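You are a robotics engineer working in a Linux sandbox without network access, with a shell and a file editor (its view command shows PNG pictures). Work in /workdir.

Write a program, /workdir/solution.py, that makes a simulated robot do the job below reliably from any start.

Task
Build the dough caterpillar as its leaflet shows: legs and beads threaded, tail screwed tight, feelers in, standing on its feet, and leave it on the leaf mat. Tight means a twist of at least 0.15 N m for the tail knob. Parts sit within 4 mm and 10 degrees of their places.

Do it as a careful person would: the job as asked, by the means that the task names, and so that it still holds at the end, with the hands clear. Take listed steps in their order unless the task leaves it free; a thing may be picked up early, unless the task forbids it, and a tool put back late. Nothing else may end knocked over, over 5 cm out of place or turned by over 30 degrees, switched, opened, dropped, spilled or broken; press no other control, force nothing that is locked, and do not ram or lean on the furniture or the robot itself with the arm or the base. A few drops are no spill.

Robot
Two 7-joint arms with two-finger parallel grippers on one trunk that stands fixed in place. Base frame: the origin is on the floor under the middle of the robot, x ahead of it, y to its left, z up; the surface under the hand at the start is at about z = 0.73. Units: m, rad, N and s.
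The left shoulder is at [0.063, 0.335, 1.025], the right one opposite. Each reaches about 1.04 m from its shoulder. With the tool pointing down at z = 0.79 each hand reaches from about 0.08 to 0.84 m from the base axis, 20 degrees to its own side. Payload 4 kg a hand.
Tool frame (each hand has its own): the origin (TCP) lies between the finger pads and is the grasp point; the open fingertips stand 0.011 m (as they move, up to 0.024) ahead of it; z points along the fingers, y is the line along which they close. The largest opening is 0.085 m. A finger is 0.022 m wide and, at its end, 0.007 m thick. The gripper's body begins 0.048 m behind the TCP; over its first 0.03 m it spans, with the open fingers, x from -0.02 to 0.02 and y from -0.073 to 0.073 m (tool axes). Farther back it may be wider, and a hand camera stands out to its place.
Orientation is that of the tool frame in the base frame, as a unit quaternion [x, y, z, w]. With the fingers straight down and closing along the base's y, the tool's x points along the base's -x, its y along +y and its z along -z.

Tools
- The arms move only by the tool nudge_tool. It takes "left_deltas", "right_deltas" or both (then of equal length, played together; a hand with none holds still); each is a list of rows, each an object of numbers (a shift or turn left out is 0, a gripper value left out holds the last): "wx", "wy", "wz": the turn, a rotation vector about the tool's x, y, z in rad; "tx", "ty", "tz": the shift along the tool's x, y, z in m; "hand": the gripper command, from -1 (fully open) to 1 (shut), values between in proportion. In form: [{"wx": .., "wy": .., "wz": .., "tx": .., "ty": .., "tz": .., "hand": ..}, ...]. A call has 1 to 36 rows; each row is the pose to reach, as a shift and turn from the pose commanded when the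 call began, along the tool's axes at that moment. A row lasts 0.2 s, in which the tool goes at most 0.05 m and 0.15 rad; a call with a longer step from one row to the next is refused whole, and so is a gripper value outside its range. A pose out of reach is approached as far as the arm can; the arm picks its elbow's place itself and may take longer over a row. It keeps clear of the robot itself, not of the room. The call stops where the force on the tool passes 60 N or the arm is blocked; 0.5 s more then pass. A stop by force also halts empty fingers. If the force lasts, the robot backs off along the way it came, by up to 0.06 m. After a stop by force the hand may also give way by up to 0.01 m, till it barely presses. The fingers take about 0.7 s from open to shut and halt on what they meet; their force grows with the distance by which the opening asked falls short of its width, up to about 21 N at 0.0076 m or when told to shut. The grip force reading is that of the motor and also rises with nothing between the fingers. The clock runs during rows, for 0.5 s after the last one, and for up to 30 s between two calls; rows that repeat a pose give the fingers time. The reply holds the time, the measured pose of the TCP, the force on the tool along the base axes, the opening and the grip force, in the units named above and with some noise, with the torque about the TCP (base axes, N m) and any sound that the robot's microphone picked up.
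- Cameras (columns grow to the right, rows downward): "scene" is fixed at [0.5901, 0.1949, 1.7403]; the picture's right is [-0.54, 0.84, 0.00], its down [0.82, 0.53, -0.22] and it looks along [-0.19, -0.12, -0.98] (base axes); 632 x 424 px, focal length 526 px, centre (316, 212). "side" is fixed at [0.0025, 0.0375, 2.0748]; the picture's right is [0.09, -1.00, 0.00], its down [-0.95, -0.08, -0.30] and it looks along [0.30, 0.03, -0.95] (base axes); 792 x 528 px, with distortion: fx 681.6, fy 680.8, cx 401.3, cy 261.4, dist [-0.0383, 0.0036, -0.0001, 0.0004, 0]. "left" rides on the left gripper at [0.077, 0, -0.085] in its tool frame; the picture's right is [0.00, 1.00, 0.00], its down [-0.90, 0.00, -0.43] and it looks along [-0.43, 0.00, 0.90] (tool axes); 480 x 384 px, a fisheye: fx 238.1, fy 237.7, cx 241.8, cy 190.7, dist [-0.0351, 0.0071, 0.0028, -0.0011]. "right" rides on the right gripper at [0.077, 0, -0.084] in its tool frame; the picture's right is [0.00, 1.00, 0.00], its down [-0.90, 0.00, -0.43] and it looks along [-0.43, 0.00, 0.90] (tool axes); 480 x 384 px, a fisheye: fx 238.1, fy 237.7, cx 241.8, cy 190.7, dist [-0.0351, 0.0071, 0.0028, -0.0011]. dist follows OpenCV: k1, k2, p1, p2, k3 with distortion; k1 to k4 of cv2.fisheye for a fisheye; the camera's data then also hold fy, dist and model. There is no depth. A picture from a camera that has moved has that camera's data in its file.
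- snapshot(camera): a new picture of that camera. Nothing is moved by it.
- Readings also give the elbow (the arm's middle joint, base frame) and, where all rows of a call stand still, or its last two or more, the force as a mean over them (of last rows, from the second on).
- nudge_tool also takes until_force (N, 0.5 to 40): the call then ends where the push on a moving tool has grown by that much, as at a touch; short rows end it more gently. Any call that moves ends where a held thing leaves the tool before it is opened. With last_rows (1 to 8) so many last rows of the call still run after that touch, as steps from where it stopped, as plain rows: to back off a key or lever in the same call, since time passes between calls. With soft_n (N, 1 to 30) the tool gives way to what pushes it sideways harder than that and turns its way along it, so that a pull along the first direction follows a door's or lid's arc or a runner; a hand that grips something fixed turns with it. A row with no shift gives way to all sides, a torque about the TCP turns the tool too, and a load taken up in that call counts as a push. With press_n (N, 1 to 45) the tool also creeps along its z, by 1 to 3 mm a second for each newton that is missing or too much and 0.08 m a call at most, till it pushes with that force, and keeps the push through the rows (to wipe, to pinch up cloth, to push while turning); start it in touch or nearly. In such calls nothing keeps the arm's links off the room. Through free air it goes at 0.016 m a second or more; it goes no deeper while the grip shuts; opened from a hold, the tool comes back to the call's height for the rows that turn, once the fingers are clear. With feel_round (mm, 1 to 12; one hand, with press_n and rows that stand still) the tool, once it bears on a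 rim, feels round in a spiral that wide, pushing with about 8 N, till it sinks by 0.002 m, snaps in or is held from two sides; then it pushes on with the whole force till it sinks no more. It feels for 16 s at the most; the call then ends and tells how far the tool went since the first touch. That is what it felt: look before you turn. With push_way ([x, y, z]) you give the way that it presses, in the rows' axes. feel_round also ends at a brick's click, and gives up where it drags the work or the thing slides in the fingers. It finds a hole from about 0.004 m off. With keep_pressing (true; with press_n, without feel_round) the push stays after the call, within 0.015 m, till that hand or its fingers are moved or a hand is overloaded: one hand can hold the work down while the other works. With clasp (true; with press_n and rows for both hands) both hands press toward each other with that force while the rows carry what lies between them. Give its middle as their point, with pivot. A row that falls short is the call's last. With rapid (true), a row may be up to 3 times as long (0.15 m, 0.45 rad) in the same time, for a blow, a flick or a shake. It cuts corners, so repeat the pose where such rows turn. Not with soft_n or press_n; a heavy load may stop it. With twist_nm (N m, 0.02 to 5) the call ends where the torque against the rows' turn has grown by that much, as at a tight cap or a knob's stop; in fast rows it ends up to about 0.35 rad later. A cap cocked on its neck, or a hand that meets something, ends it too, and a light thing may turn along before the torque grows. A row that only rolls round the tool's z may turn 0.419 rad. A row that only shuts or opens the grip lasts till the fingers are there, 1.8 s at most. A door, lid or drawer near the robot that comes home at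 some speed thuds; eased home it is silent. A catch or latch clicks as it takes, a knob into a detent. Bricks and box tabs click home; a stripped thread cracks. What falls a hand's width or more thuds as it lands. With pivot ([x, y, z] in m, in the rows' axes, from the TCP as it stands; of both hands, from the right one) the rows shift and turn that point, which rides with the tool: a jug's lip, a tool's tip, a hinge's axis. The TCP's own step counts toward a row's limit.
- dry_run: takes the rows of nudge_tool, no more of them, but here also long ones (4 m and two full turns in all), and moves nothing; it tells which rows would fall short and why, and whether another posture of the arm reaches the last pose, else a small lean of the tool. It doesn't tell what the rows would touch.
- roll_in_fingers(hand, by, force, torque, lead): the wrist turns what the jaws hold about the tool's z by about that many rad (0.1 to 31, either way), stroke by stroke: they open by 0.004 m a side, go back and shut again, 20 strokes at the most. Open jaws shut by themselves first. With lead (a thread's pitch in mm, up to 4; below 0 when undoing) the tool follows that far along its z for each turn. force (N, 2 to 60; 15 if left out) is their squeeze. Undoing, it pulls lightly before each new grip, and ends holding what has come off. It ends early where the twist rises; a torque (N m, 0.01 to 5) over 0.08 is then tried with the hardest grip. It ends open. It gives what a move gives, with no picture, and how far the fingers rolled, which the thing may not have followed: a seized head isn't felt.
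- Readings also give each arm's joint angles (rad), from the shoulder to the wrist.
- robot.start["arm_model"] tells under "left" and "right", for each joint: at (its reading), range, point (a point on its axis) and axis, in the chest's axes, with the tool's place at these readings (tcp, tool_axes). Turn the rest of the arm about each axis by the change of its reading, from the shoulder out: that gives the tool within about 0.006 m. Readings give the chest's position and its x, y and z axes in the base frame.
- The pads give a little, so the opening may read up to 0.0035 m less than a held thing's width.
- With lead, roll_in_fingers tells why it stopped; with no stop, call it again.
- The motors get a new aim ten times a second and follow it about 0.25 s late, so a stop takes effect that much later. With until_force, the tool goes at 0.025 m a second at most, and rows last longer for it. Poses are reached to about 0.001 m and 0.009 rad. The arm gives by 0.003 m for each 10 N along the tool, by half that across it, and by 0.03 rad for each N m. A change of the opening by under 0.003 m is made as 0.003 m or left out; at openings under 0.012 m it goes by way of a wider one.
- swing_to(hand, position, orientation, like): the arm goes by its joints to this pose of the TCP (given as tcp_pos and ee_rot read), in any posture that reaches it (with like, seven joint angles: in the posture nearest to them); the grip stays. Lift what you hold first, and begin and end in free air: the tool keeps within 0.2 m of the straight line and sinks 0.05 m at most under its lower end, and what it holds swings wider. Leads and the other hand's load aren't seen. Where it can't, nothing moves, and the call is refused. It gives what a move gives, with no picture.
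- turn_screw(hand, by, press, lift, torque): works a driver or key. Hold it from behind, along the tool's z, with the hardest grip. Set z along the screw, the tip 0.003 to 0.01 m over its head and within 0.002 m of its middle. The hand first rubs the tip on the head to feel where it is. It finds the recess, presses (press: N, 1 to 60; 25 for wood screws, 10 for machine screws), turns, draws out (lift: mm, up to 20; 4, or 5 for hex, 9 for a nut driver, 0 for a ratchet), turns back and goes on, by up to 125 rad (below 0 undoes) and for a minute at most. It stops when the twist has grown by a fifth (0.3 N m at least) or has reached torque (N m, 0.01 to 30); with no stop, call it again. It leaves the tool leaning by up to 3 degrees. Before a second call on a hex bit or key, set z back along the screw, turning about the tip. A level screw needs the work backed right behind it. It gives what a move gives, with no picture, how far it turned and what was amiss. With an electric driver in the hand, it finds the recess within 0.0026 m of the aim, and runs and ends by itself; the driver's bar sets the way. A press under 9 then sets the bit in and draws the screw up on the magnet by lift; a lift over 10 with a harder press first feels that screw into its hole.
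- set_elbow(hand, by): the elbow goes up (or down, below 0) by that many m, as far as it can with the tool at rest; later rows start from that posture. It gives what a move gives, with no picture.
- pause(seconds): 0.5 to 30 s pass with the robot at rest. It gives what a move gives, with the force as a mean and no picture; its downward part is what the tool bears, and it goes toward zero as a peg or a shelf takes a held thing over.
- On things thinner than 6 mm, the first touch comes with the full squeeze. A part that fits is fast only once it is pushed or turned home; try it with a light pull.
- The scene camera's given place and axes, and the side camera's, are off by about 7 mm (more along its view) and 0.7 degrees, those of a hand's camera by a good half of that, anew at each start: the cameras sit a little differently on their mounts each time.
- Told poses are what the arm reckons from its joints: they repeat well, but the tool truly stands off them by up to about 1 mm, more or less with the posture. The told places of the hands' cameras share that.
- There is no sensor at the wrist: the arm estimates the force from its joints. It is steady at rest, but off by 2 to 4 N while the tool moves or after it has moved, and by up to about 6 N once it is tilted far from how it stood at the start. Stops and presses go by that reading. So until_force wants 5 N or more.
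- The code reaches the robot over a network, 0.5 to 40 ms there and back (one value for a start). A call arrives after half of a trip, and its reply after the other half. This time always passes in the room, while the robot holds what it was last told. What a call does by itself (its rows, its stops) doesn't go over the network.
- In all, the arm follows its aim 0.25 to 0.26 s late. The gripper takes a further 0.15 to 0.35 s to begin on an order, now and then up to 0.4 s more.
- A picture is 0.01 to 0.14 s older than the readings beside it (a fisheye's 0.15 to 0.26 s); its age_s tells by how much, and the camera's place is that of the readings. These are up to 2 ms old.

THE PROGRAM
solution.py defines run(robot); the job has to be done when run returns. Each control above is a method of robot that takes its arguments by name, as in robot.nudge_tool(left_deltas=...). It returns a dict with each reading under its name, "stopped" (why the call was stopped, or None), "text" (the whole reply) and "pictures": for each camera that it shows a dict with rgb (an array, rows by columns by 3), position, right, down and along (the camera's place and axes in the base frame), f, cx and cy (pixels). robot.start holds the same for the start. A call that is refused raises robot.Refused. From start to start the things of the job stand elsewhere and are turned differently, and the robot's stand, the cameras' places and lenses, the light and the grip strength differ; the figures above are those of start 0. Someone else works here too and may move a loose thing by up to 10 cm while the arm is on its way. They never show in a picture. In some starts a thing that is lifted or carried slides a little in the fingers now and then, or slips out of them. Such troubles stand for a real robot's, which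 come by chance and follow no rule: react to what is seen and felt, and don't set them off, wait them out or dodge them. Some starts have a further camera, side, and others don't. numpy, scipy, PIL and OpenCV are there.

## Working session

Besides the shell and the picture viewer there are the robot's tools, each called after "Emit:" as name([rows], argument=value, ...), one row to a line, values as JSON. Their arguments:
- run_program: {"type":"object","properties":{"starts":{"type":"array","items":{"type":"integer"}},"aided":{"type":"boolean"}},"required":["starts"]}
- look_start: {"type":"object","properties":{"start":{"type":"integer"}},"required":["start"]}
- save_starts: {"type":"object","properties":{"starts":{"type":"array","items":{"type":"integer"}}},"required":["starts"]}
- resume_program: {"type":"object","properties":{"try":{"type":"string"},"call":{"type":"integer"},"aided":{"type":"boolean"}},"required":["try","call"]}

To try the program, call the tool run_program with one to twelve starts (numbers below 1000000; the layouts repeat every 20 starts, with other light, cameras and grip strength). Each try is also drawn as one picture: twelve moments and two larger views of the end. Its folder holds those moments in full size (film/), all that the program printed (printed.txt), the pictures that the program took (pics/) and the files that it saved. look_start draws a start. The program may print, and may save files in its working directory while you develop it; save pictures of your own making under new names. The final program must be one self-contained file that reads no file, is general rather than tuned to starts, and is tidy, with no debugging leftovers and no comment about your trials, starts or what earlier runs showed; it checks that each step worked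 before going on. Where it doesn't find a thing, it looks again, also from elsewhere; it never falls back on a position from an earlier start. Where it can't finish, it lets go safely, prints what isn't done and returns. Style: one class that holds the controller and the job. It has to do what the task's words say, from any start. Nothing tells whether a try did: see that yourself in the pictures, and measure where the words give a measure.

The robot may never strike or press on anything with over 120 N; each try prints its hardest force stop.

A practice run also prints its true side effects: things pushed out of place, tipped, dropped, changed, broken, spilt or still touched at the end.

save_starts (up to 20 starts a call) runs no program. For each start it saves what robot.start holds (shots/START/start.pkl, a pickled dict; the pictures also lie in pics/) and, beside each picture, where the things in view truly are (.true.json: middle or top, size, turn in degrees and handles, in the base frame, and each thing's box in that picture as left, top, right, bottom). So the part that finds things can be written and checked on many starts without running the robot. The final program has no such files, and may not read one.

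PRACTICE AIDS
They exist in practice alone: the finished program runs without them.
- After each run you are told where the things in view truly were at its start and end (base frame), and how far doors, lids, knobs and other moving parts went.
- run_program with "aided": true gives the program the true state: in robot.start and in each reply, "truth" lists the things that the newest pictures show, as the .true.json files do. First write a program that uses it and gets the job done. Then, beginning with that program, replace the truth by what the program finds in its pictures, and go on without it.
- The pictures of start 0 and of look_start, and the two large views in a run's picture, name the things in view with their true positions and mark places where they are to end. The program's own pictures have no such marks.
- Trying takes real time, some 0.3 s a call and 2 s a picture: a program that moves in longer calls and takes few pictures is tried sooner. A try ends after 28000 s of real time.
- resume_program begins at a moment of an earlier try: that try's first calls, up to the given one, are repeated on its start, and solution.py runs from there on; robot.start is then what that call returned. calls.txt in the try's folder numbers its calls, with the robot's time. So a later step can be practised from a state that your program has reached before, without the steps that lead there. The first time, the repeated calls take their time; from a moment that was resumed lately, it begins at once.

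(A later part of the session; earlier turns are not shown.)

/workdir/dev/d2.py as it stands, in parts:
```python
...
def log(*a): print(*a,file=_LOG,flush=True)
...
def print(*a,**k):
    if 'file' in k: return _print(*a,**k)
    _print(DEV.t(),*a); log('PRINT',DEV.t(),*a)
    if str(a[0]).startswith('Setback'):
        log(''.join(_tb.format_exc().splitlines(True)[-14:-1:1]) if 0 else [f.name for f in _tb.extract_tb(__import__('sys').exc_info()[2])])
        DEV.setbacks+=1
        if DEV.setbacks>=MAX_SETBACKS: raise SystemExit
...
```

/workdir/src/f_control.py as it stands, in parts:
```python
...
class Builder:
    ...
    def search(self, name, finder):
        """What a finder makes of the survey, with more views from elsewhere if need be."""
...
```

Emit:
run_program(starts=[2,3,6,7,9,10,11,12,13,14], aided=true)

```text
start 2: the program ran to its end; ended at 983 s after 545 calls; force stops 0; side effects: none; picture: runs/029_start2/film.png
truly, at the start (base frame, m): leaf mat top [0.535, 0.04, 0.732], turned -90.0 degrees; caterpillar head middle [0.541, 0.079, 0.864], turned -8.0 degrees; leg piece middle [0.334, 0.08, 0.735], turned -29.0 degrees; dough bead middle [0.357, -0.003, 0.748], turned 88.0 degrees; dough bead middle [0.479, 0.336, 0.748], turned 81.0 degrees; leg piece middle [0.375, -0.221, 0.735], turned 36.0 degrees; dough bead middle [0.356, -0.12, 0.748], turned 98.0 degrees; dough bead middle [0.338, 0.176, 0.748], turned 116.0 degrees; leg piece middle [0.394, 0.342, 0.735], turned -177.0 degrees; dough bead middle [0.478, -0.215, 0.748], turned 120.0 degrees; feeler middle [0.584, 0.366, 0.765], turned 56.0 degrees; feeler middle [0.557, 0.326, 0.765], turned 56.0 degrees; tail knob middle [0.632, -0.224, 0.747],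 turned -92.0 degrees; door lever middle [0.089, 0.522, 1.021], turned to -0.0 degrees (shut 0.0, open 40.0); feeler block middle [0.571, 0.346, 0.741], turned -124.0 degrees
truly, at the end (base frame, m): leaf mat top [0.535, 0.04, 0.732], turned -90.0 degrees; caterpillar head middle [0.538, 0.051, 0.765], turned 106.0 degrees; leg piece middle [0.54, 0.136, 0.756], turned 99.0 degrees; dough bead middle [0.537, -0.004, 0.764], turned -1.0 degrees; dough bead middle [0.536, -0.05, 0.764], turned -1.0 degrees; leg piece middle [0.538, 0.055, 0.756], turned 84.0 degrees; dough bead middle [0.537, 0.032, 0.765], turned -1.0 degrees; dough bead middle [0.539, 0.114, 0.764], turned -1.0 degrees; leg piece middle [0.536, -0.027, 0.756], turned 82.0 degrees; dough bead middle [0.539, 0.078, 0.764], turned -1.0 degrees; feeler middle [0.552, 0.164, 0.803], turned 29.0 degrees; feeler middle [0.529, 0.165, 0.803], turned 28.0 degrees; tail knob middle [0.535, -0.085, 0.765], turned -1.0 degrees; feeler block middle [0.571, 0.346, 0.741], turned -123.0 degrees; heart middle [0.467, -0.383, 0.739], turned -80.0 degrees; door lever middle [0.089, 0.522, 1.021], turned to -0.0 degrees (shut 0.0, open 40.0)
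truly, parts that move: door lever turns from 0 (shut) to 40 (open) degrees: -0 at the start, -0 to -0 on the way, -0 at the end
[452s c270] Setback: the left hand met something on its way to a grasp.
[982s c545] The caterpillar is built and stands on the mat.

start 3: the program ran to its end; ended at 533 s after 295 calls; force stops 0; side effects: none; picture: runs/029_start3/film.png
truly, at the start (base frame, m): leaf mat top [0.535, 0.04, 0.732], turned -90.0 degrees; caterpillar head middle [0.51, 0.088, 0.864], turned 32.0 degrees; leg piece middle [0.346, 0.119, 0.735], turned -33.0 degrees; dough bead middle [0.373, -0.008, 0.748], turned 86.0 degrees; dough bead middle [0.433, 0.289, 0.748], turned 83.0 degrees; leg piece middle [0.337, -0.159, 0.735], turned 57.0 degrees; dough bead middle [0.318, -0.075, 0.748], turned 72.0 degrees; dough bead middle [0.333, 0.206, 0.748], turned 95.0 degrees; leg piece middle [0.461, 0.396, 0.735], turned 145.0 degrees; dough bead middle [0.496, -0.23, 0.748], turned 83.0 degrees; feeler middle [0.595, 0.376, 0.765], turned 61.0 degrees; feeler middle [0.571, 0.334, 0.765], turned 61.0 degrees; tail knob middle [0.595, -0.222, 0.747], turned -113.0 degrees; door lever middle [0.088, 0.522, 1.021], turned to -0.0 degrees (shut 0.0, open 40.0); feeler block middle [0.583, 0.355, 0.741], turned -119.0 degrees; dough caterpillar leaflet middle [0.754, 0.058, 0.863], turned -90.0 degrees
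truly, at the end (base frame, m): leaf mat top [0.535, 0.04, 0.732], turned -90.0 degrees; caterpillar head middle [0.489, 0.1, 0.864], turned 1.0 degrees; leg piece middle [0.346, 0.119, 0.735], turned -33.0 degrees; dough bead middle [0.489, 0.099, 0.802], turned 16.0 degrees; dough bead middle [0.433, 0.289, 0.748], turned 83.0 degrees; leg piece middle [0.499, 0.1, 0.779], turned 1.0 degrees; dough bead middle [0.318, -0.075, 0.748], turned 72.0 degrees; dough bead middle [0.333, 0.206, 0.748], turned 95.0 degrees; leg piece middle [0.461, 0.396, 0.735], turned 145.0 degrees; dough bead middle [0.51, -0.19, 0.751], turned -59.0 degrees; feeler middle [0.595, 0.376, 0.765], turned 61.0 degrees; feeler middle [0.571, 0.334, 0.765], turned 61.0 degrees; tail knob middle [0.595, -0.222, 0.747], turned -113.0 degrees; heart middle [0.467, -0.383, 0.739], turned -80.0 degrees; flower middle [0.56, -0.395, 0.739], turned -55.0 degrees; dough star middle [0.373, -0.395, 0.739], turned -105.0 degrees
truly, parts that move: door lever turns from 0 (shut) to 40 (open) degrees: -0 at the start, -0 to -0 on the way, -0 at the end
[304s c173] Setback: stopped in row 4 (right hand): the held thing left the tool; the commanded pose is now the measured one.
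[363s c204] Setback: the part isn't between the fingers.
[419s c234] Setback: the part isn't between the fingers.
[478s c265] Setback: the part isn't between the fingers.
[534s c295] Setback: the part isn't between the fingers.
given up

start 6: the program ran to its end; ended at 617 s after 335 calls; force stops 0; side effects: none; picture: runs/029_start6/film.png
truly, at the start (base frame, m): leaf mat top [0.535, 0.04, 0.732], turned -90.0 degrees; caterpillar head middle [0.518, -0.014, 0.864], turned -14.0 degrees; leg piece middle [0.326, 0.087, 0.735], turned -14.0 degrees; dough bead middle [0.334, -0.011, 0.748], turned 102.0 degrees; dough bead middle [0.453, 0.339, 0.748], turned 71.0 degrees; leg piece middle [0.356, -0.237, 0.735], turned 53.0 degrees; dough bead middle [0.311, -0.083, 0.748], turned 80.0 degrees; dough bead middle [0.333, 0.171, 0.748], turned 84.0 degrees; leg piece middle [0.346, 0.301, 0.735], turned -171.0 degrees; dough bead middle [0.485, -0.216, 0.748], turned 77.0 degrees; feeler middle [0.566, 0.348, 0.765], turned 78.0 degrees; feeler middle [0.556, 0.301, 0.765], turned 78.0 degrees; tail knob middle [0.557, -0.234, 0.747], turned -82.0 degrees; door lever middle [0.089, 0.522, 1.021], turned to -0.0 degrees (shut 0.0, open 40.0); feeler block middle [0.561, 0.324, 0.741], turned -102.0 degrees
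truly, at the end (base frame, m): leaf mat top [0.535, 0.04, 0.732], turned -90.0 degrees; caterpillar head middle [0.493, 0.102, 0.864], turned 0.0 degrees; leg piece middle [0.503, 0.103, 0.779], turned 0.0 degrees; dough bead middle [0.4, 0.359, 0.75], turned 103.0 degrees; dough bead middle [0.474, 0.375, 0.748], turned 102.0 degrees; leg piece middle [0.503, 0.103, 0.861], turned 0.0 degrees; dough bead middle [0.494, 0.102, 0.884], turned 49.0 degrees; dough bead middle [0.493, 0.103, 0.802], turned 115.0 degrees; leg piece middle [0.346, 0.301, 0.735], turned -171.0 degrees; dough bead middle [0.493, 0.103, 0.838], turned 106.0 degrees; feeler middle [0.566, 0.348, 0.765], turned 78.0 degrees; feeler middle [0.556, 0.301, 0.765], turned 78.0 degrees; tail knob middle [0.557, -0.234, 0.747], turned -82.0 degrees; feeler block middle [0.561, 0.324, 0.741], turned -102.0 degrees; heart middle [0.467, -0.383, 0.739], turned -80.0 degrees; door lever middle [0.089, 0.522, 1.021], turned to -0.0 degrees (shut 0.0, open 40.0)
truly, parts that move: door lever turns from 0 (shut) to 40 (open) degrees: -0 at the start, -0 to -0 on the way, -0 at the end; gift box left inner wall turns from 90 (shut) to 0 (open) degrees: 0 at the start, 0 to 0 on the way, 0 at the end
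[434s c244] Setback: the right hand doesn't hold its part.
[492s c277] Setback: the right hand doesn't hold its part.
[532s c299] Setback: there is no safe way to take the blue.
[575s c317] Setback: there is no safe way to take the blue.
[617s c335] Setback: there is no safe way to take the blue.
given up

start 7: the program ran to its end; ended at 941 s after 529 calls; force stops 0; side effects: none; picture: runs/029_start7/film.png
truly, at the start (base frame, m): leaf mat top [0.535, 0.04, 0.732], turned -90.0 degrees; caterpillar head middle [0.524, 0.039, 0.864], turned 35.0 degrees; leg piece middle [0.345, 0.095, 0.735], turned -29.0 degrees; dough bead middle [0.35, -0.016, 0.748], turned 113.0 degrees; dough bead middle [0.443, 0.315, 0.748], turned 81.0 degrees; leg piece middle [0.49, -0.287, 0.735], turned 25.0 degrees; dough bead middle [0.316, -0.095, 0.748], turned 92.0 degrees; dough bead middle [0.351, 0.207, 0.748], turned 99.0 degrees; leg piece middle [0.366, 0.306, 0.735], turned 146.0 degrees; dough bead middle [0.487, -0.198, 0.748], turned 91.0 degrees; feeler middle [0.529, 0.36, 0.765], turned 126.0 degrees; feeler middle [0.557, 0.321, 0.765], turned 126.0 degrees; tail knob middle [0.589, -0.235, 0.747], turned -81.0 degrees; door lever middle [0.089, 0.522, 1.021], turned to -0.0 degrees (shut 0.0, open 40.0); feeler block middle [0.543, 0.34, 0.741], turned -54.0 degrees
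truly, at the end (base frame, m): leaf mat top [0.535, 0.04, 0.732], turned -90.0 degrees; caterpillar head middle [0.537, 0.049, 0.765], turned 178.0 degrees; leg piece middle [0.539, 0.135, 0.756], turned 87.0 degrees; dough bead middle [0.539, 0.112, 0.764], turned -1.0 degrees; dough bead middle [0.535, -0.052, 0.764], turned -1.0 degrees; leg piece middle [0.537, 0.053, 0.756], turned 83.0 degrees; dough bead middle [0.537, 0.03, 0.764], turned -1.0 degrees; dough bead middle [0.536, -0.006, 0.764], turned -1.0 degrees; leg piece middle [0.535, -0.029, 0.756], turned 102.0 degrees; dough bead middle [0.538, 0.076, 0.764], turned -1.0 degrees; feeler middle [0.554, 0.162, 0.802], turned 58.0 degrees; feeler middle [0.531, 0.163, 0.803], turned 29.0 degrees; tail knob middle [0.534, -0.086, 0.765], turned -1.0 degrees; feeler block middle [0.543, 0.34, 0.741], turned -54.0 degrees; heart middle [0.467, -0.383, 0.739], turned -80.0 degrees; door lever middle [0.089, 0.522, 1.021], turned to -0.0 degrees (shut 0.0, open 40.0)
truly, parts that move: door lever turns from 0 (shut) to 40 (open) degrees: -0 at the start, -0 to -0 on the way, -0 at the end
[941s c529] The caterpillar is built and stands on the mat.

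start 9: the program ran to its end; ended at 1289 s after 692 calls; force stops 0; side effects: none; picture: runs/029_start9/film.png
truly, at the start (base frame, m): leaf mat top [0.535, 0.04, 0.732], turned -90.0 degrees; caterpillar head middle [0.55, 0.033, 0.864], turned -23.0 degrees; leg piece middle [0.367, 0.09, 0.735], turned -20.0 degrees; dough bead middle [0.354, 0.009, 0.748], turned 74.0 degrees; dough bead middle [0.486, 0.283, 0.748], turned 91.0 degrees; leg piece middle [0.378, -0.227, 0.735], turned 4.0 degrees; dough bead middle [0.382, -0.091, 0.748], turned 82.0 degrees; dough bead middle [0.35, 0.176, 0.748], turned 93.0 degrees; leg piece middle [0.333, 0.286, 0.735], turned 166.0 degrees; dough bead middle [0.498, -0.267, 0.748], turned 116.0 degrees; feeler middle [0.575, 0.332, 0.765], turned 65.0 degrees; feeler middle [0.554, 0.289, 0.765], turned 65.0 degrees; tail knob middle [0.639, -0.238, 0.747], turned -69.0 degrees; dough caterpillar leaflet middle [0.762, 0.067, 0.863], turned -90.0 degrees; feeler block middle [0.565, 0.31, 0.741], turned -115.0 degrees; heart middle [0.467, -0.383, 0.739], turned -80.0 degrees
truly, at the end (base frame, m): leaf mat top [0.535, 0.04, 0.732], turned -90.0 degrees; caterpillar head middle [0.531, 0.051, 0.765], turned 0.0 degrees; leg piece middle [0.531, 0.136, 0.756], turned 99.0 degrees; dough bead middle [0.532, -0.005, 0.764], turned 0.0 degrees; dough bead middle [0.532, -0.051, 0.764], turned 0.0 degrees; leg piece middle [0.531, 0.054, 0.756], turned 82.0 degrees; dough bead middle [0.531, 0.031, 0.765], turned 0.0 degrees; dough bead middle [0.532, 0.113, 0.765], turned 0.0 degrees; leg piece middle [0.532, -0.028, 0.756], turned 88.0 degrees; dough bead middle [0.531, 0.077, 0.764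], turned 0.0 degrees; feeler middle [0.519, 0.164, 0.803], turned 0.0 degrees; feeler middle [0.477, 0.301, 0.736], turned 124.0 degrees; tail knob middle [0.532, -0.085, 0.765], turned 0.0 degrees; feeler block middle [0.564, 0.311, 0.741], turned -115.0 degrees; heart middle [0.467, -0.383, 0.739], turned -80.0 degrees; door lever middle [0.089, 0.522, 1.021], turned to -0.0 degrees (shut 0.0, open 40.0)
truly, parts that move: door lever turns from 0 (shut) to 40 (open) degrees: -0 at the start, -0 to -0 on the way, -0 at the end
[174s c95] Setback: stopped in row 5 (left hand): the held thing left the tool; the commanded pose is now the measured one.
[725s c423] Setback: stopped in row 3 (left hand): the arm was blocked (arm near the other arm); the commanded pose is now the measured one.
[840s c484] Setback: stopped in row 4 (left hand): the arm was blocked (arm near the other arm); the commanded pose is now the measured one.
[1283s c688] Setback: there is no safe way to take the feeler.
[1289s c692] Setback: there is no safe way to take the feeler.
given up

start 10: the program ran to its end; ended at 914 s after 513 calls; force stops 0; side effects: none; picture: runs/029_start10/film.png
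truly, at the start (base frame, m): leaf mat top [0.535, 0.04, 0.732], turned -90.0 degrees; caterpillar head middle [0.552, 0.071, 0.864], turned -5.0 degrees; leg piece middle [0.331, 0.081, 0.735], turned -32.0 degrees; dough bead middle [0.366, -0.007, 0.748], turned 102.0 degrees; dough bead middle [0.443, 0.335, 0.748], turned 92.0 degrees; leg piece middle [0.359, -0.243, 0.735], turned -10.0 degrees; dough bead middle [0.324, -0.095, 0.748], turned 115.0 degrees; dough bead middle [0.368, 0.172, 0.748], turned 117.0 degrees; leg piece middle [0.35, 0.307, 0.735], turned -175.0 degrees; dough bead middle [0.511, -0.273, 0.748], turned 103.0 degrees; feeler middle [0.536, 0.383, 0.765], turned 78.0 degrees; feeler middle [0.526, 0.336, 0.765], turned 78.0 degrees; tail knob middle [0.573, -0.211, 0.747], turned -93.0 degrees; door lever middle [0.088, 0.522, 1.021], turned to -0.0 degrees (shut 0.0, open 40.0); feeler block middle [0.531, 0.36, 0.741], turned -102.0 degrees; dough caterpillar leaflet middle [0.767, 0.07, 0.863], turned -89.0 degrees
truly, at the end (base frame, m): leaf mat top [0.535, 0.04, 0.732], turned -90.0 degrees; caterpillar head middle [0.49, 0.014, 0.864], turned 1.0 degrees; leg piece middle [0.5, 0.014, 0.779], turned -1.0 degrees; dough bead middle [0.49, 0.014, 0.92], turned 98.0 degrees; dough bead middle [0.49, 0.014, 0.838], turned 131.0 degrees; leg piece middle [0.5, 0.014, 0.943], turned 1.0 degrees; dough bead middle [0.49, 0.014, 0.884], turned 82.0 degrees; dough bead middle [0.489, 0.015, 0.802], turned 172.0 degrees; leg piece middle [0.5, 0.014, 0.861], turned 0.0 degrees; dough bead middle [0.629, 0.115, 0.754], turned 54.0 degrees; feeler middle [0.536, 0.383, 0.765], turned 78.0 degrees; feeler middle [0.526, 0.336,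 0.765], turned 78.0 degrees; tail knob middle [0.573, -0.211, 0.747], turned -93.0 degrees; feeler block middle [0.531, 0.36, 0.741], turned -102.0 degrees; heart middle [0.467, -0.383, 0.739], turned -80.0 degrees; door lever middle [0.088, 0.522, 1.021], turned to -0.0 degrees (shut 0.0, open 40.0)
truly, parts that move: door lever turns from 0 (shut) to 40 (open) degrees: -0 at the start, -0 to -0 on the way, -0 at the end; gift box left inner wall turns from 90 (shut) to 0 (open) degrees: 0 at the start, 0 to 0 on the way, 0 at the end
[110s c63] Setback: stopped in row 5 (right hand): the held thing left the tool; the commanded pose is now the measured one.
[238s c126] Setback: stopped in row 1 (left hand): the arm was blocked (upper arm on something outside); the commanded pose is now the measured one.
[353s c189] Setback: stopped in row 19 (right hand): the held thing left the tool; the commanded pose is now the measured one.
[824s c458] Setback: there is no safe way to take the orange.
[914s c513] Setback: there is no safe way to take the orange.
given up

start 11: the program ran to its end; ended at 574 s after 326 calls; force stops 0; side effects: grub orange2 broken; grub red1 is still touched; picture: runs/029_start11/film.png
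truly, at the start (base frame, m): leaf mat top [0.535, 0.04, 0.732], turned -90.0 degrees; caterpillar head middle [0.489, 0.009, 0.864], turned -15.0 degrees; leg piece middle [0.346, 0.099, 0.735], turned -34.0 degrees; dough bead middle [0.365, -0.009, 0.748], turned 80.0 degrees; dough bead middle [0.466, 0.312, 0.748], turned 71.0 degrees; leg piece middle [0.371, -0.189, 0.735], turned 37.0 degrees; dough bead middle [0.372, -0.089, 0.748], turned 100.0 degrees; dough bead middle [0.334, 0.204, 0.748], turned 69.0 degrees; leg piece middle [0.336, 0.33, 0.735], turned 172.0 degrees; dough bead middle [0.483, -0.26, 0.748], turned 59.0 degrees; feeler middle [0.572, 0.332, 0.765], turned 119.0 degrees; feeler middle [0.595, 0.29, 0.765], turned 119.0 degrees; tail knob middle [0.579, -0.233, 0.747], turned -91.0 degrees; feeler block middle [0.584, 0.311, 0.741], turned -61.0 degrees; door lever middle [0.089, 0.522, 1.021], turned to -0.0 degrees (shut 0.0, open 40.0); dough caterpillar leaflet middle [0.767, -0.067, 0.863], turned -88.0 degrees
truly, at the end (base frame, m): leaf mat top [0.535, 0.04, 0.732], turned -90.0 degrees; caterpillar head middle [0.491, 0.101, 0.864], turned 0.0 degrees; leg piece middle [0.5, 0.1, 0.779], turned 0.0 degrees; dough bead middle [0.491, 0.1, 0.802], turned 79.0 degrees; dough bead middle [0.466, 0.312, 0.748], turned 71.0 degrees; leg piece middle [0.501, 0.1, 0.861], turned 0.0 degrees; dough bead middle [0.541, 0.099, 1.024], turned 102.0 degrees; dough bead middle [0.3, 0.131, 0.748], turned 60.0 degrees; leg piece middle [0.336, 0.33, 0.735], turned 172.0 degrees; dough bead middle [0.491, 0.101, 0.838], turned -15.0 degrees; feeler middle [0.572, 0.332, 0.765], turned 119.0 degrees; feeler middle [0.595, 0.29, 0.765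], turned 119.0 degrees; tail knob middle [0.579, -0.233, 0.747], turned -91.0 degrees; dough caterpillar leaflet middle [0.767, -0.067, 0.863], turned -88.0 degrees; feeler block middle [0.584, 0.311, 0.741], turned -61.0 degrees; door lever middle [0.089, 0.522, 1.021], turned to -0.0 degrees (shut 0.0, open 40.0)
truly, parts that move: door lever turns from 0 (shut) to 40 (open) degrees: -0 at the start, -0 to -0 on the way, -0 at the end
[159s c93] Setback: the part isn't between the fingers.
[275s c156] Setback: the right hand doesn't hold its part.
[349s c200] Setback: the right hand doesn't hold its part.
[506s c289] Setback: the right hand doesn't hold its part.
[574s c326] Setback: the right hand doesn't hold its part.
given up

start 12: the program ran to its end; ended at 1240 s after 614 calls; force stops 0; side effects: grub head broken; picture: runs/029_start12/film.png
truly, at the start (base frame, m): leaf mat top [0.535, 0.04, 0.732], turned -90.0 degrees; caterpillar head middle [0.576, 0.072, 0.864], turned 33.0 degrees; leg piece middle [0.379, 0.092, 0.735], turned -20.0 degrees; dough bead middle [0.363, 0.007, 0.748], turned 71.0 degrees; dough bead middle [0.456, 0.344, 0.748], turned 81.0 degrees; leg piece middle [0.348, -0.237, 0.735], turned 21.0 degrees; dough bead middle [0.38, -0.083, 0.748], turned 99.0 degrees; dough bead middle [0.345, 0.176, 0.748], turned 105.0 degrees; leg piece middle [0.356, 0.271, 0.735], turned 173.0 degrees; dough bead middle [0.467, -0.246, 0.748], turned 72.0 degrees; feeler middle [0.563, 0.334, 0.765], turned 96.0 degrees; feeler middle [0.569, 0.286, 0.765], turned 96.0 degrees; tail knob middle [0.529, -0.239, 0.747], turned -82.0 degrees; feeler block middle [0.566, 0.31, 0.741], turned -84.0 degrees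; door lever middle [0.089, 0.522, 1.021], turned to -0.0 degrees (shut 0.0, open 40.0); dough caterpillar leaflet middle [0.761, 0.029, 0.863], turned -88.0 degrees
truly, at the end (base frame, m): leaf mat top [0.535, 0.04, 0.732], turned -90.0 degrees; caterpillar head middle [0.537, 0.049, 0.757], turned 179.0 degrees; leg piece middle [0.53, 0.135, 0.76], turned 178.0 degrees; dough bead middle [0.535, -0.006, 0.755], turned 176.0 degrees; dough bead middle [0.534, -0.052, 0.754], turned 176.0 degrees; leg piece middle [0.525, -0.029, 0.757], turned 178.0 degrees; dough bead middle [0.536, 0.03, 0.755], turned 176.0 degrees; dough bead middle [0.539, 0.112, 0.757], turned 0.0 degrees; leg piece middle [0.527, 0.053, 0.759], turned 178.0 degrees; dough bead middle [0.537, 0.076, 0.756], turned 179.0 degrees; feeler middle [0.563, 0.334, 0.765], turned 96.0 degrees; feeler middle [0.569, 0.286, 0.765], turned 96.0 degrees; tail knob middle [0.533, -0.087, 0.755], turned 179.0 degrees; feeler block middle [0.566, 0.31, 0.741], turned -84.0 degrees; heart middle [0.467, -0.383, 0.739], turned -80.0 degrees; door lever middle [0.089, 0.522, 1.021], turned to -0.0 degrees (shut 0.0, open 40.0)
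truly, parts that move: door lever turns from 0 (shut) to 40 (open) degrees: -0 at the start, -0 to -0 on the way, -0 at the end; gift box left inner wall turns from 90 (shut) to 0 (open) degrees: 0 at the start, 0 to 0 on the way, 0 at the end
[413s c235] Setback: the part isn't between the fingers.
[1000s c518] Setback: no head is to be seen.
[1075s c550] Setback: no head is to be seen.
[1155s c582] Setback: no head is to be seen.
[1240s c614] Setback: no head is to be seen.
given up

start 13: the program ran to its end; ended at 339 s after 186 calls; force stops 0; side effects: grub blue2 broken; picture: runs/029_start13/film.png
truly, at the start (base frame, m): leaf mat top [0.535, 0.04, 0.732], turned -90.0 degrees; caterpillar head middle [0.551, -0.007, 0.864], turned 20.0 degrees; leg piece middle [0.338, 0.082, 0.735], turned 0.0 degrees; dough bead middle [0.389, 0.005, 0.748], turned 92.0 degrees; dough bead middle [0.51, 0.335, 0.748], turned 85.0 degrees; leg piece middle [0.397, -0.198, 0.735], turned 4.0 degrees; dough bead middle [0.382, -0.064, 0.748], turned 66.0 degrees; dough bead middle [0.379, 0.206, 0.748], turned 67.0 degrees; leg piece middle [0.416, 0.332, 0.735], turned -172.0 degrees; dough bead middle [0.498, -0.215, 0.748], turned 89.0 degrees; feeler middle [0.618, 0.331, 0.765], turned 78.0 degrees; feeler middle [0.608, 0.284, 0.765], turned 78.0 degrees; tail knob middle [0.595, -0.205, 0.747], turned -59.0 degrees; feeler block middle [0.613, 0.307, 0.741], turned -102.0 degrees
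truly, at the end (base frame, m): leaf mat top [0.535, 0.04, 0.732], turned -90.0 degrees; caterpillar head middle [0.494, 0.095, 0.864], turned 0.0 degrees; leg piece middle [0.504, 0.094, 0.779], turned -1.0 degrees; dough bead middle [0.389, 0.005, 0.748], turned 92.0 degrees; dough bead middle [0.51, 0.335, 0.748], turned 85.0 degrees; leg piece middle [0.397, -0.198, 0.735], turned 4.0 degrees; dough bead middle [0.382, -0.064, 0.748], turned 66.0 degrees; dough bead middle [0.398, 0.184, 0.748], turned 69.0 degrees; leg piece middle [0.416, 0.332, 0.735], turned -172.0 degrees; dough bead middle [0.498, -0.215, 0.748], turned 89.0 degrees; feeler middle [0.618, 0.331, 0.765], turned 78.0 degrees; feeler middle [0.608, 0.284, 0.765], turned 78.0 degrees; tail knob middle [0.595, -0.205, 0.747], turned -59.0 degrees; feeler block middle [0.613, 0.307, 0.741], turned -102.0 degrees; dough caterpillar leaflet middle [0.754, 0.022, 0.863], turned -88.0 degrees; heart middle [0.467, -0.383, 0.739], turned -80.0 degrees
truly, parts that move: door lever turns from 0 (shut) to 40 (open) degrees: -0 at the start, -0 to -0 on the way, -0 at the end
[170s c94] Setback: the left hand doesn't hold its part.
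[226s c122] Setback: stopped in row 1 (left hand): the arm was blocked (upper arm on something outside); the commanded pose is now the measured one.
[283s c154] Setback: the left hand doesn't hold its part.
[336s c184] Setback: the part isn't between the fingers.
[339s c186] Setback: stopped in row 2 (left hand): the arm was blocked (upper arm on something outside); the commanded pose is now the measured one.
given up

start 14: the program ran to its end; ended at 1145 s after 610 calls; force stops 0; side effects: none; picture: runs/029_start14/film.png
truly, at the start (base frame, m): leaf mat top [0.535, 0.04, 0.732], turned -90.0 degrees; caterpillar head middle [0.552, 0.055, 0.864], turned 25.0 degrees; leg piece middle [0.357, 0.092, 0.735], turned -5.0 degrees; dough bead middle [0.325, 0.004, 0.748], turned 70.0 degrees; dough bead middle [0.486, 0.286, 0.748], turned 105.0 degrees; leg piece middle [0.333, -0.187, 0.735], turned -2.0 degrees; dough bead middle [0.379, -0.088, 0.748], turned 70.0 degrees; dough bead middle [0.348, 0.171, 0.748], turned 77.0 degrees; leg piece middle [0.375, 0.364, 0.735], turned 146.0 degrees; dough bead middle [0.542, -0.273, 0.748], turned 81.0 degrees; feeler middle [0.593, 0.334, 0.765], turned 69.0 degrees; feeler middle [0.576, 0.289, 0.765], turned 69.0 degrees; tail knob middle [0.658, -0.213, 0.747], turned -72.0 degrees; feeler block middle [0.584, 0.311, 0.741], turned -111.0 degrees; dough caterpillar leaflet middle [0.756, 0.09, 0.863], turned -90.0 degrees; door lever middle [0.089, 0.522, 1.021], turned to -0.0 degrees (shut 0.0, open 40.0)
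truly, at the end (base frame, m): leaf mat top [0.535, 0.04, 0.732], turned -90.0 degrees; caterpillar head middle [0.538, 0.048, 0.766], turned 179.0 degrees; leg piece middle [0.539, 0.134, 0.756], turned 96.0 degrees; dough bead middle [0.536, -0.007, 0.765], turned -1.0 degrees; dough bead middle [0.535, -0.053, 0.765], turned -1.0 degrees; leg piece middle [0.536, -0.03, 0.756], turned -140.0 degrees; dough bead middle [0.537, 0.029, 0.765], turned -1.0 degrees; dough bead middle [0.539, 0.111, 0.765], turned -1.0 degrees; leg piece middle [0.538, 0.052, 0.756], turned 12.0 degrees; dough bead middle [0.538, 0.075, 0.765], turned -1.0 degrees; feeler middle [0.556, 0.161, 0.802], turned 29.0 degrees; feeler middle [0.532, 0.161, 0.804], turned 29.0 degrees; tail knob middle [0.535, -0.088, 0.766], turned 179.0 degrees; feeler block middle [0.584, 0.312, 0.741], turned -111.0 degrees; heart middle [0.467, -0.383, 0.739], turned -80.0 degrees; door lever middle [0.089, 0.522, 1.021], turned to -0.0 degrees (shut 0.0, open 40.0)
truly, parts that move: door lever turns from 0 (shut) to 40 (open) degrees: -0 at the start, -0 to -0 on the way, -0 at the end; gift box left inner wall turns from 90 (shut) to 0 (open) degrees: 0 at the start, 0 to 0 on the way, 0 at the end
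[215s c121] Setback: the orange is no longer where it was.
[384s c209] Setback: the part isn't between the fingers.
[562s c308] Setback: stopped in row 14 (right hand): the held thing left the tool; the commanded pose is now the measured one.
[1145s c610] The caterpillar is built and stands on the mat.
```

```bash
cd /workdir; cat > dev/lg.sh <<'E'
#!/bin/bash
# lg.sh folder fromcall tocall
python3 - "$@" <<'P'
import sys,re
f,a,b=sys.argv[1],int(sys.argv[2]),int(sys.argv[3]); c=0
for l in open(f'/workdir/runs/{f}/log.txt'):
    m=re.search(r's c(\d+)\]',l)
    if m: c=int(m.group(1))
    if a<=c<=b and not re.search(r'look \d+ .*(survey<|look_at_load)|is_there|swing_to|^\[.build',l):
        l=re.sub(r' +',' ',l.rstrip()).replace('the force on the tool changed by as much as was asked; the commanded pose now l','TOUCH').replace('; the commanded pose is now the measured one','')
        l=re.sub(r' mat \[.*?\] leaflet \S+| \d\d:\d\d:\d\d|tight False feelers \[\]','',l)
        print(l[:190])
P
E
chmod +x dev/lg.sh; echo 11; dev/lg.sh 029_start11 140 326 | grep -v "plan .* toll 0.0 from.*xx" | head -70; echo 13; dev/lg.sh 029_start13 84 186
```

```text
11
SURVEY [253s c145] count 2 body [490.33 100.58 752.7 ] -0.0 squared True  next ['threading the legs and beads']
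 find_parts orange 2 views: [([465.4, 312.0], 1, 'up'), ([482.8, -260.2], -1, 'up')]
 plan orange right cost 1.9 toll 0.0 from [ 482.85 -260.16] heading 149 lean 40 to [ 490.33 100.58 1024.7 ] heading 90
 plan orange right cost 1.9 toll 0.0 from [ 482.85 -260.16] heading 149 lean 40 to [ 490.33 100.58 1024.7 ] heading 90
 look 31 [264s c149] right fetch<thread
 find_parts orange 1 views: [([483.0, -260.3], 0, 'up')]
 fit pick_up score 0.93 shift [ 0.06 -0.02 0.05] turn [-0. -0. 0.] -> [ 483.03 -260.37 748.17]
 look 32 [268s c153] right pick_up<fetch
 fit pick_up score 0.88 shift [0.27 0.12 0.32] turn [-0. -0.01 0. ] -> [ 483.3 -260.25 748.49]
 fit pick_up score 0.90 shift [ 0.13 -0.01 0.16] turn [-0. -0.01 0.01] -> [ 483.43 -260.26 748.65]
 [271s c155] nudge_tool grip<grip right [0.4897, -0.2644, 0.7578] F [2.2, 1.0, -1.2] w 0.0394 ['stopped in row 1 (right hand): the held thing left the tool']
 grip [271s c155] right pick_up 0.038 -> 0.0394 2.3
PRINT [275s c156] Setback: the right hand doesn't hold its part.
SURVEY [283s c164] count 2 body [490.33 100.58 752.7 ] -0.0 squared False  next ['setting up the head']
 look 35 [295s c168] left face_head<find_turn
 fit face_head score 0.68 shift [-0.32 -1.23 0.19] turn [-0.02 -0. -0. ] -> [490. 99.36 752.89]
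 turn -0.3 [([0.491, 0.101, 0.864], 0.0)]
SURVEY [314s c178] count 2 body [490. 99.36 752.89] -0.3 squared True  next ['threading the legs and beads']
 find_parts orange 2 views: [([465.3, 312.1], 2, 'up'), ([482.7, -256.1], 0, 'up')]
 plan orange right cost 1.8 toll 0.0 from [ 482.66 -256.08] heading 150 lean 40 to [ 490. 99.36 1024.89] heading 90
 plan orange right cost 1.8 toll 0.0 from [ 482.66 -256.08] heading 150 lean 40 to [ 490. 99.36 1024.89] heading 90
 look 38 [326s c182] right fetch<thread
 find_parts orange 1 views: [([482.7, -255.8], -2, 'up')]
 fit pick_up score 0.80 shift [-0. 0.03 -0.02] turn [-0. 0. -0.] -> [ 482.7 -255.76 747.92]
 look 39 [330s c186] right pick_up<fetch
 fit pick_up score 0.63 shift [-0.05 0.03 0.1 ] turn [ 0. 0. -0.] -> [ 482.65 -255.73 748.02]
 fit pick_up score 0.49 shift [-0.14 0.37 0.19] turn [ 0. 0. -0.02] -> [ 482.51 -255.36 748.21]
 held [-0.3 -0. -0.3 -0. -0.1 0. ] change [ 0.1 -0. 0.3 -0. -0.1 0. ] w 0.0377 true-est [ 0.36 -0.48 -0.16] tilt 0 yaw -4.0 vs 89
 held [-0.3 -0. -0.1 -0. -0.2 0. ] change [ 0. -0. 0.1 -0. -0.1 0. ] w 0.0377 true-est [ 0.36 0.39 -0.37] tilt 0 yaw -4.0 vs 89
 fit find_top score 0.74 shift [0.73 0.54 0.57] turn [-0.06 0.04 0.02] -> [490.73 99.89 997.46]
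 held [-0.3 -0. -0.1 -0. -0.2 0. ] change [ 0. -0. 0.1 0. -0.1 0. ] w 0.0377 true-est [-0.09 -0.07 0.11] tilt 0 yaw -4.0 vs 90
PRINT [349s c200] Setback: the right hand doesn't hold its part.
 SOUND [350s c201] heard: thud
SURVEY [358s c208] count 3 body [490.73 99.89 752.89] -0.3 squared False  next ['setting up the head']
 look 45 [369s c212] left face_head<find_turn
 fit face_head score 0.67 shift [-0.64 -0.13 0.33] turn [-0.03 -0.01 0. ] -> [490.09 99.77 753.22]
 turn -0.3 [([0.491, 0.101, 0.864], 0.0)]
SURVEY [388s c222] count 3 body [490.09 99.77 753.22] -0.3 squared True  next ['threading the legs and beads']
 find_parts leg 2 views: [([363.1, -195.7], 37, 'up'), ([345.3, 329.7], 172, 'up')]
 plan leg left cost 44.5 toll 0.0 from [345.26 329.72] heading 172 lean 40 to [ 490.09 99.77 1012.22] heading -0 high
 plan leg right cost 4.9 toll 0.0 from [589.95 -99.92] heading 0 lean 40 to [ 490.09 99.77 1012.22] heading -0
 plan leg left cost 13.8 toll 0.0 from [484.95 -99.96] heading 0 lean 40 to [ 490.09 99.77 1012.22] heading -0 high
 plan leg right cost 8.3 toll 0.0 from [354.88 79.99] heading 0 lean 40 to [ 490.09 99.77 1012.22] heading -0 high
 plan leg right cost 5.9 toll 4.9 from [ 363.09 -195.73] heading -143 lean 0 to [589.95 -99.92 812. ] heading -180
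 plan leg right cost 5.9 toll 4.9 from [ 363.09 -195.73] heading -143 lean 0 to [589.95 -99.92 812. ] heading -180
 plan leg right cost 5.9 toll 4.9 from [ 363.09 -195.73] heading -143 lean 0 to [589.95 -99.92 812. ] heading -180
 look 48 [402s c226] right fetch<put_by
 find_parts leg 1 views: [([362.4, -194.5], 37, 'up')]
 fit pick_up score 0.85 shift [-0.01 0.01 -0.01] turn [ 0. -0. -0.02] -> [ 362.4 -194.53 734.95]
 look 49 [406s c230] right pick_up<fetch
 fit pick_up score 0.66 shift [-0.45 -0.51 0. ] turn [ 0.01 -0.01 0.11] -> [ 361.94 -195.04 734.96]
 fit pick_up score 0.64 shift [-0.08 -0.09 -0.12] turn [ 0. -0.01 0.02] -> [ 361.86 -195.13 734.83]
 grip [409s c232] right pick_up 0.0 -> 0.0279 21.8
 held [-0.4 0.1 -0. 0. -0.3 -0. ] change [-0. 0.1 0.1 0. -0.3 -0. ] w 0.0279 true-est [ 0.87 -0.21 0.09] tilt 0 yaw 0.0 vs -0
SURVEY [428s c245] count 3 body [490.09 99.77 753.22] -0.3 squared True  next ['threading the legs and beads']
 find_parts leg 2 views: [([590.4, -101.1], 1, 'up'), ([345.2, 329.5], 172, 'up')]
 plan leg right cost 4.8 toll 0.0 from [ 590.37 -101.05] heading 1 lean 40 to [ 490.09 99.77 1012.22] heading -0
 plan leg left cost 13.8 toll 0.0 from [484.95 -99.96] heading 0 lean 40 to [ 490.09 99.77 1012.22] heading -0 high
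 plan leg right cost 8.4 toll 0.0 from [354.88 79.99] heading 0 lean 40 to [ 490.09 99.77 1012.22] heading -0 high
 plan leg right cost 9.4 toll 8.4 from [ 590.37 -101.05] heading -179 lean 0 to [354.88 79.99 810. ] heading -180
 plan leg right cost 4.8 toll 0.0 from [ 590.37 -101.05] heading 1 lean 40 to [ 490.09 99.77 1012.22] heading -0
 look 53 [444s c250] right fetch<thread
 find_parts leg 1 views: [([590.2, -100.3], 0, 'up')]
 fit pick_up score 0.80 shift [-0.01 0.04 -0.02] turn [-0. 0.01 -0.08] -> [ 590.23 -100.22 736.92]
 look 54 [448s c254] right pick_up<fetch
 fit pick_up score 0.69 shift [0.04 0.01 0.27] turn [-0. 0.01 0.07] -> [ 590.27 -100.22 737.19]
 fit pick_up score 0.64 shift [0.29 0. 0.23] turn [ 0. -0. 0.02] -> [ 590.56 -100.22 737.42]
 grip [451s c256] right pick_up 0.0 -> 0.0279 21.7
 held [ 0.2 -0. 0.5 0. -0. -0. ] change [ 0.1 -0. 0.2 0. -0. -0. ] w 0.0279 true-est [ 0.68 0.11 -0.49] tilt 0 yaw 0.0 vs -0
 held [ 0.2 -0.1 0.6 0. -0. -0. ] change [ 0. -0. 0.1 -0. 0. -0. ] w 0.0279 true-est [ 0.76 0.34 -0.64] tilt 0 yaw 0.0 vs -0
13
SURVEY [152s c84] count 1 body [493.69 95.45 752.47] -0.2 squared True  next ['threading the legs and beads']
 find_parts blue 2 views: [([378.5, 205.9], -2, 'up'), ([389.8, 4.8], 0, 'up'), ([559.6, -391.5], -32, 'LYING')]
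 plan blue left cost 1.6 toll 0.0 from [378.54 205.86] heading -152 lean 40 to [ 493.69 95.45 1024.47] heading -90
 plan blue left cost 1.6 toll 0.0 from [378.54 205.86] heading -152 lean 40 to [ 493.69 95.45 1024.47] heading -90
 look 17 [163s c88] left fetch<thread
 find_parts blue 1 views: [([378.7, 205.4], 0, 'up')]
 fit pick_up score 0.92 shift [-0.03 -0.02 0.03] turn [ 0. -0. -0.] -> [378.63 205.35 748.1 ]
 look 18 [168s c92] left pick_up<fetch
 fit pick_up score 0.62 shift [0.15 0.22 0.33] turn [-0. 0. -0.] -> [378.79 205.58 748.43]
 fit pick_up score 0.56 shift [-0.43 0.02 0.39] turn [-0. 0. -0.03] -> [378.36 205.6 748.82]
 [170s c94] nudge_tool grip<grip left [0.3857, 0.2094, 0.7579] F [2.0, -0.4, 0.1] w 0.0388 ['stopped in row 1 (left hand): the held thing left the tool']
 grip [170s c94] left pick_up 0.038 -> 0.0388 0.7
PRINT [170s c94] Setback: the left hand doesn't hold its part.
SURVEY [181s c102] count 1 body [493.69 95.45 752.47] -0.2 squared False  next ['setting up the head']
 look 21 [193s c106] left face_head<find_turn
 fit face_head score 0.70 shift [-0.33 -1.39 0.06] turn [-0.01 -0.01 -0. ] -> [493.36 94.06 752.53]
 turn -0.4 [([0.494, 0.095, 0.864], 0.0)]
SURVEY [212s c116] count 1 body [493.36 94.06 752.53] -0.4 squared True  next ['threading the legs and beads']
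 find_parts blue 2 views: [([389.9, 4.8], 0, 'up'), ([377.8, 204.6], -1, 'up'), ([559.6, -391.7], -33, 'LYING')]
 plan blue left cost 1.5 toll 0.0 from [377.83 204.62] heading -91 lean 40 to [ 493.36 94.06 1024.53] heading -90
 plan blue left cost 1.5 toll 0.0 from [377.83 204.62] heading -91 lean 40 to [ 493.36 94.06 1024.53] heading -90
 ELBOW [220s c117] travel<fetch [0.2448, 0.3949, 1.3971]
 ELBOW [221s c118] grip<grip [0.2449, 0.396, 1.3973]
 ELBOW [222s c119] fetch<thread [0.2449, 0.396, 1.3973]
 look 24 [222s c120] left fetch<thread
 find_parts blue 1 views: [([379.2, 205.0], -5, 'up')]
 fit pick_up score 0.70 shift [-0.04 -0.02 -0.01] turn [ 0. -0. -0.] -> [379.19 205. 747.98]
 ELBOW [223s c121] pick_up<fetch [0.3229, 0.4259, 1.339]
 [226s c122] nudge_tool ease_in<pick_up left [0.3823, 0.2115, 0.7764] F [0.4, 0.8, 0.4] w 0.0643 ['stopped in row 1 (left hand): the arm was blocked (upper arm on something outside); the com
 ELBOW [226s c122] ease_in<pick_up [0.3419, 0.4101, 1.3259]
PRINT [226s c122] Setback: stopped in row 1 (left hand): the arm was blocked (upper arm on something outside).
 ELBOW [227s c123] grip<grip [0.3419, 0.4101, 1.3259]
SURVEY [236s c130] count 1 body [493.36 94.06 752.53] -0.4 squared False  next ['setting up the head']
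 look 27 [248s c134] left face_head<find_turn
 fit face_head score 0.71 shift [-0.24 0.34 0.09] turn [-0.02 -0.01 0. ] -> [493.12 94.41 752.62]
 turn -0.3 [([0.494, 0.095, 0.864], 0.0)]
SURVEY [263s c143] count 1 body [493.12 94.41 752.62] -0.3 squared True  next ['threading the legs and beads']
 find_parts blue 2 views: [([389.9, 4.8], 0, 'up'), ([378.4, 205.0], -1, 'up'), ([559.5, -391.6], 147, 'LYING')]
 plan blue left cost 1.5 toll 0.0 from [378.41 205.03] heading -91 lean 40 to [ 493.12 94.41 1024.62] heading -90
 plan blue left cost 1.5 toll 0.0 from [378.41 205.03] heading -91 lean 40 to [ 493.12 94.41 1024.62] heading -90
 look 30 [274s c147] left fetch<thread
 find_parts blue 1 views: [([379.1, 205.2], 3, 'up')]
 fit pick_up score 0.73 shift [-0.09 0.05 0. ] turn [ 0. -0. 0.] -> [379.01 205.27 748.01]
 look 31 [278s c151] left pick_up<fetch
 fit pick_up score 0.59 shift [ 0.1 -0.07 0.13] turn [-0. -0. -0.] -> [379.11 205.2 748.14]
 fit pick_up score 0.52 shift [-0.13 -0.38 0.29] turn [-0. -0. -0.06] -> [378.98 204.82 748.43]
 [281s c153] nudge_tool grip<grip left [0.3785, 0.213, 0.7568] F [0.2, -0.4, 0.8] w 0.0388 ['stopped in row 1 (left hand): the held thing left the tool']
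 grip [281s c153] left pick_up 0.038 -> 0.0388 1.0
 off [283s c154] deliver<thread left [-1.7 -1.4 1.7 -0.1 0.5 0.4] q [ 0.11 0.18 0.33 1.96 -0.76 1.29 -1.02]
PRINT [283s c154] Setback: the left hand doesn't hold its part.
 SOUND [284s c155] heard: thud
SURVEY [291s c162] count 1 body [493.12 94.41 752.62] -0.3 squared False  next ['setting up the head']
 look 34 [303s c166] left face_head<find_turn
 fit face_head score 0.72 shift [-0.07 -0.41 0.31] turn [-0.02 -0.01 -0. ] -> [493.05 94. 752.92]
 turn -0.2 [([0.494, 0.095, 0.864], 0.0)]
SURVEY [321s c176] count 1 body [493.05 94. 752.92] -0.2 squared True  next ['threading the legs and beads']
 find_parts blue 2 views: [([389.9, 4.9], 0, 'up'), ([397.3, 183.7], 0, 'up'), ([559.6, -391.6], 147, 'LYING')]
 plan blue left cost 1.5 toll 0.0 from [397.3 183.66] heading -90 lean 40 to [ 493.05 94. 1024.92] heading -90
 plan blue left cost 1.5 toll 0.0 from [397.3 183.66] heading -90 lean 40 to [ 493.05 94. 1024.92] heading -90
 ELBOW [330s c177] travel<fetch [0.2551, 0.3919, 1.393]
 ELBOW [331s c178] grip<grip [0.255, 0.392, 1.3921]
 ELBOW [332s c179] fetch<thread [0.255, 0.3923, 1.3929]
 look 37 [332s c180] left fetch<thread
 find_parts blue 1 views: [([398.4, 183.0], -5, 'up')]
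 fit pick_up score 0.66 shift [ 0.01 -0.03 -0.02] turn [-0. 0. -0.] -> [398.45 182.95 747.92]
 ELBOW [333s c181] pick_up<fetch [0.3299, 0.419, 1.3349]
 ELBOW [335s c182] ease_in<pick_up [0.3589, 0.4339, 1.3031]
 off [335s c182] ease_in<pick_up left [-3.1 0.4 -0.8 -0.2 0.2 0.5] q [-0.32 0.85 -0.21 2.15 -1.05 0.61 -0.31]
 ELBOW [336s c183] pick_up<fetch [0.358, 0.4339, 1.3029]
 look 38 [336s c184] left pick_up<fetch
 fit pick_up score 0.40 shift [-0.29 -0.02 0.01] turn [-0. 0. 0.] -> [398.16 182.93 747.93]
 fit pick_up score 0.33 shift [-1. -0.49 0.47] turn [-0. 0. 0.01] -> [397.16 182.44 748.4 ]
PRINT [336s c184] Setback: the part isn't between the fingers.
 ELBOW [337s c185] grip<grip [0.359, 0.433, 1.302]
 [339s c186] nudge_tool rest<survey left [0.3953, 0.1891, 0.7623] F [-0.1, 2.3, 0.9] w 0.0824 ['stopped in row 2 (left hand): the arm was blocked (upper arm on something outside); the comman
 ELBOW [339s c186] rest<survey [0.361, 0.4129, 1.307]
PRINT [339s c186] Setback: stopped in row 2 (left hand): the arm was blocked (upper arm on something outside).
END [339s c186]
```

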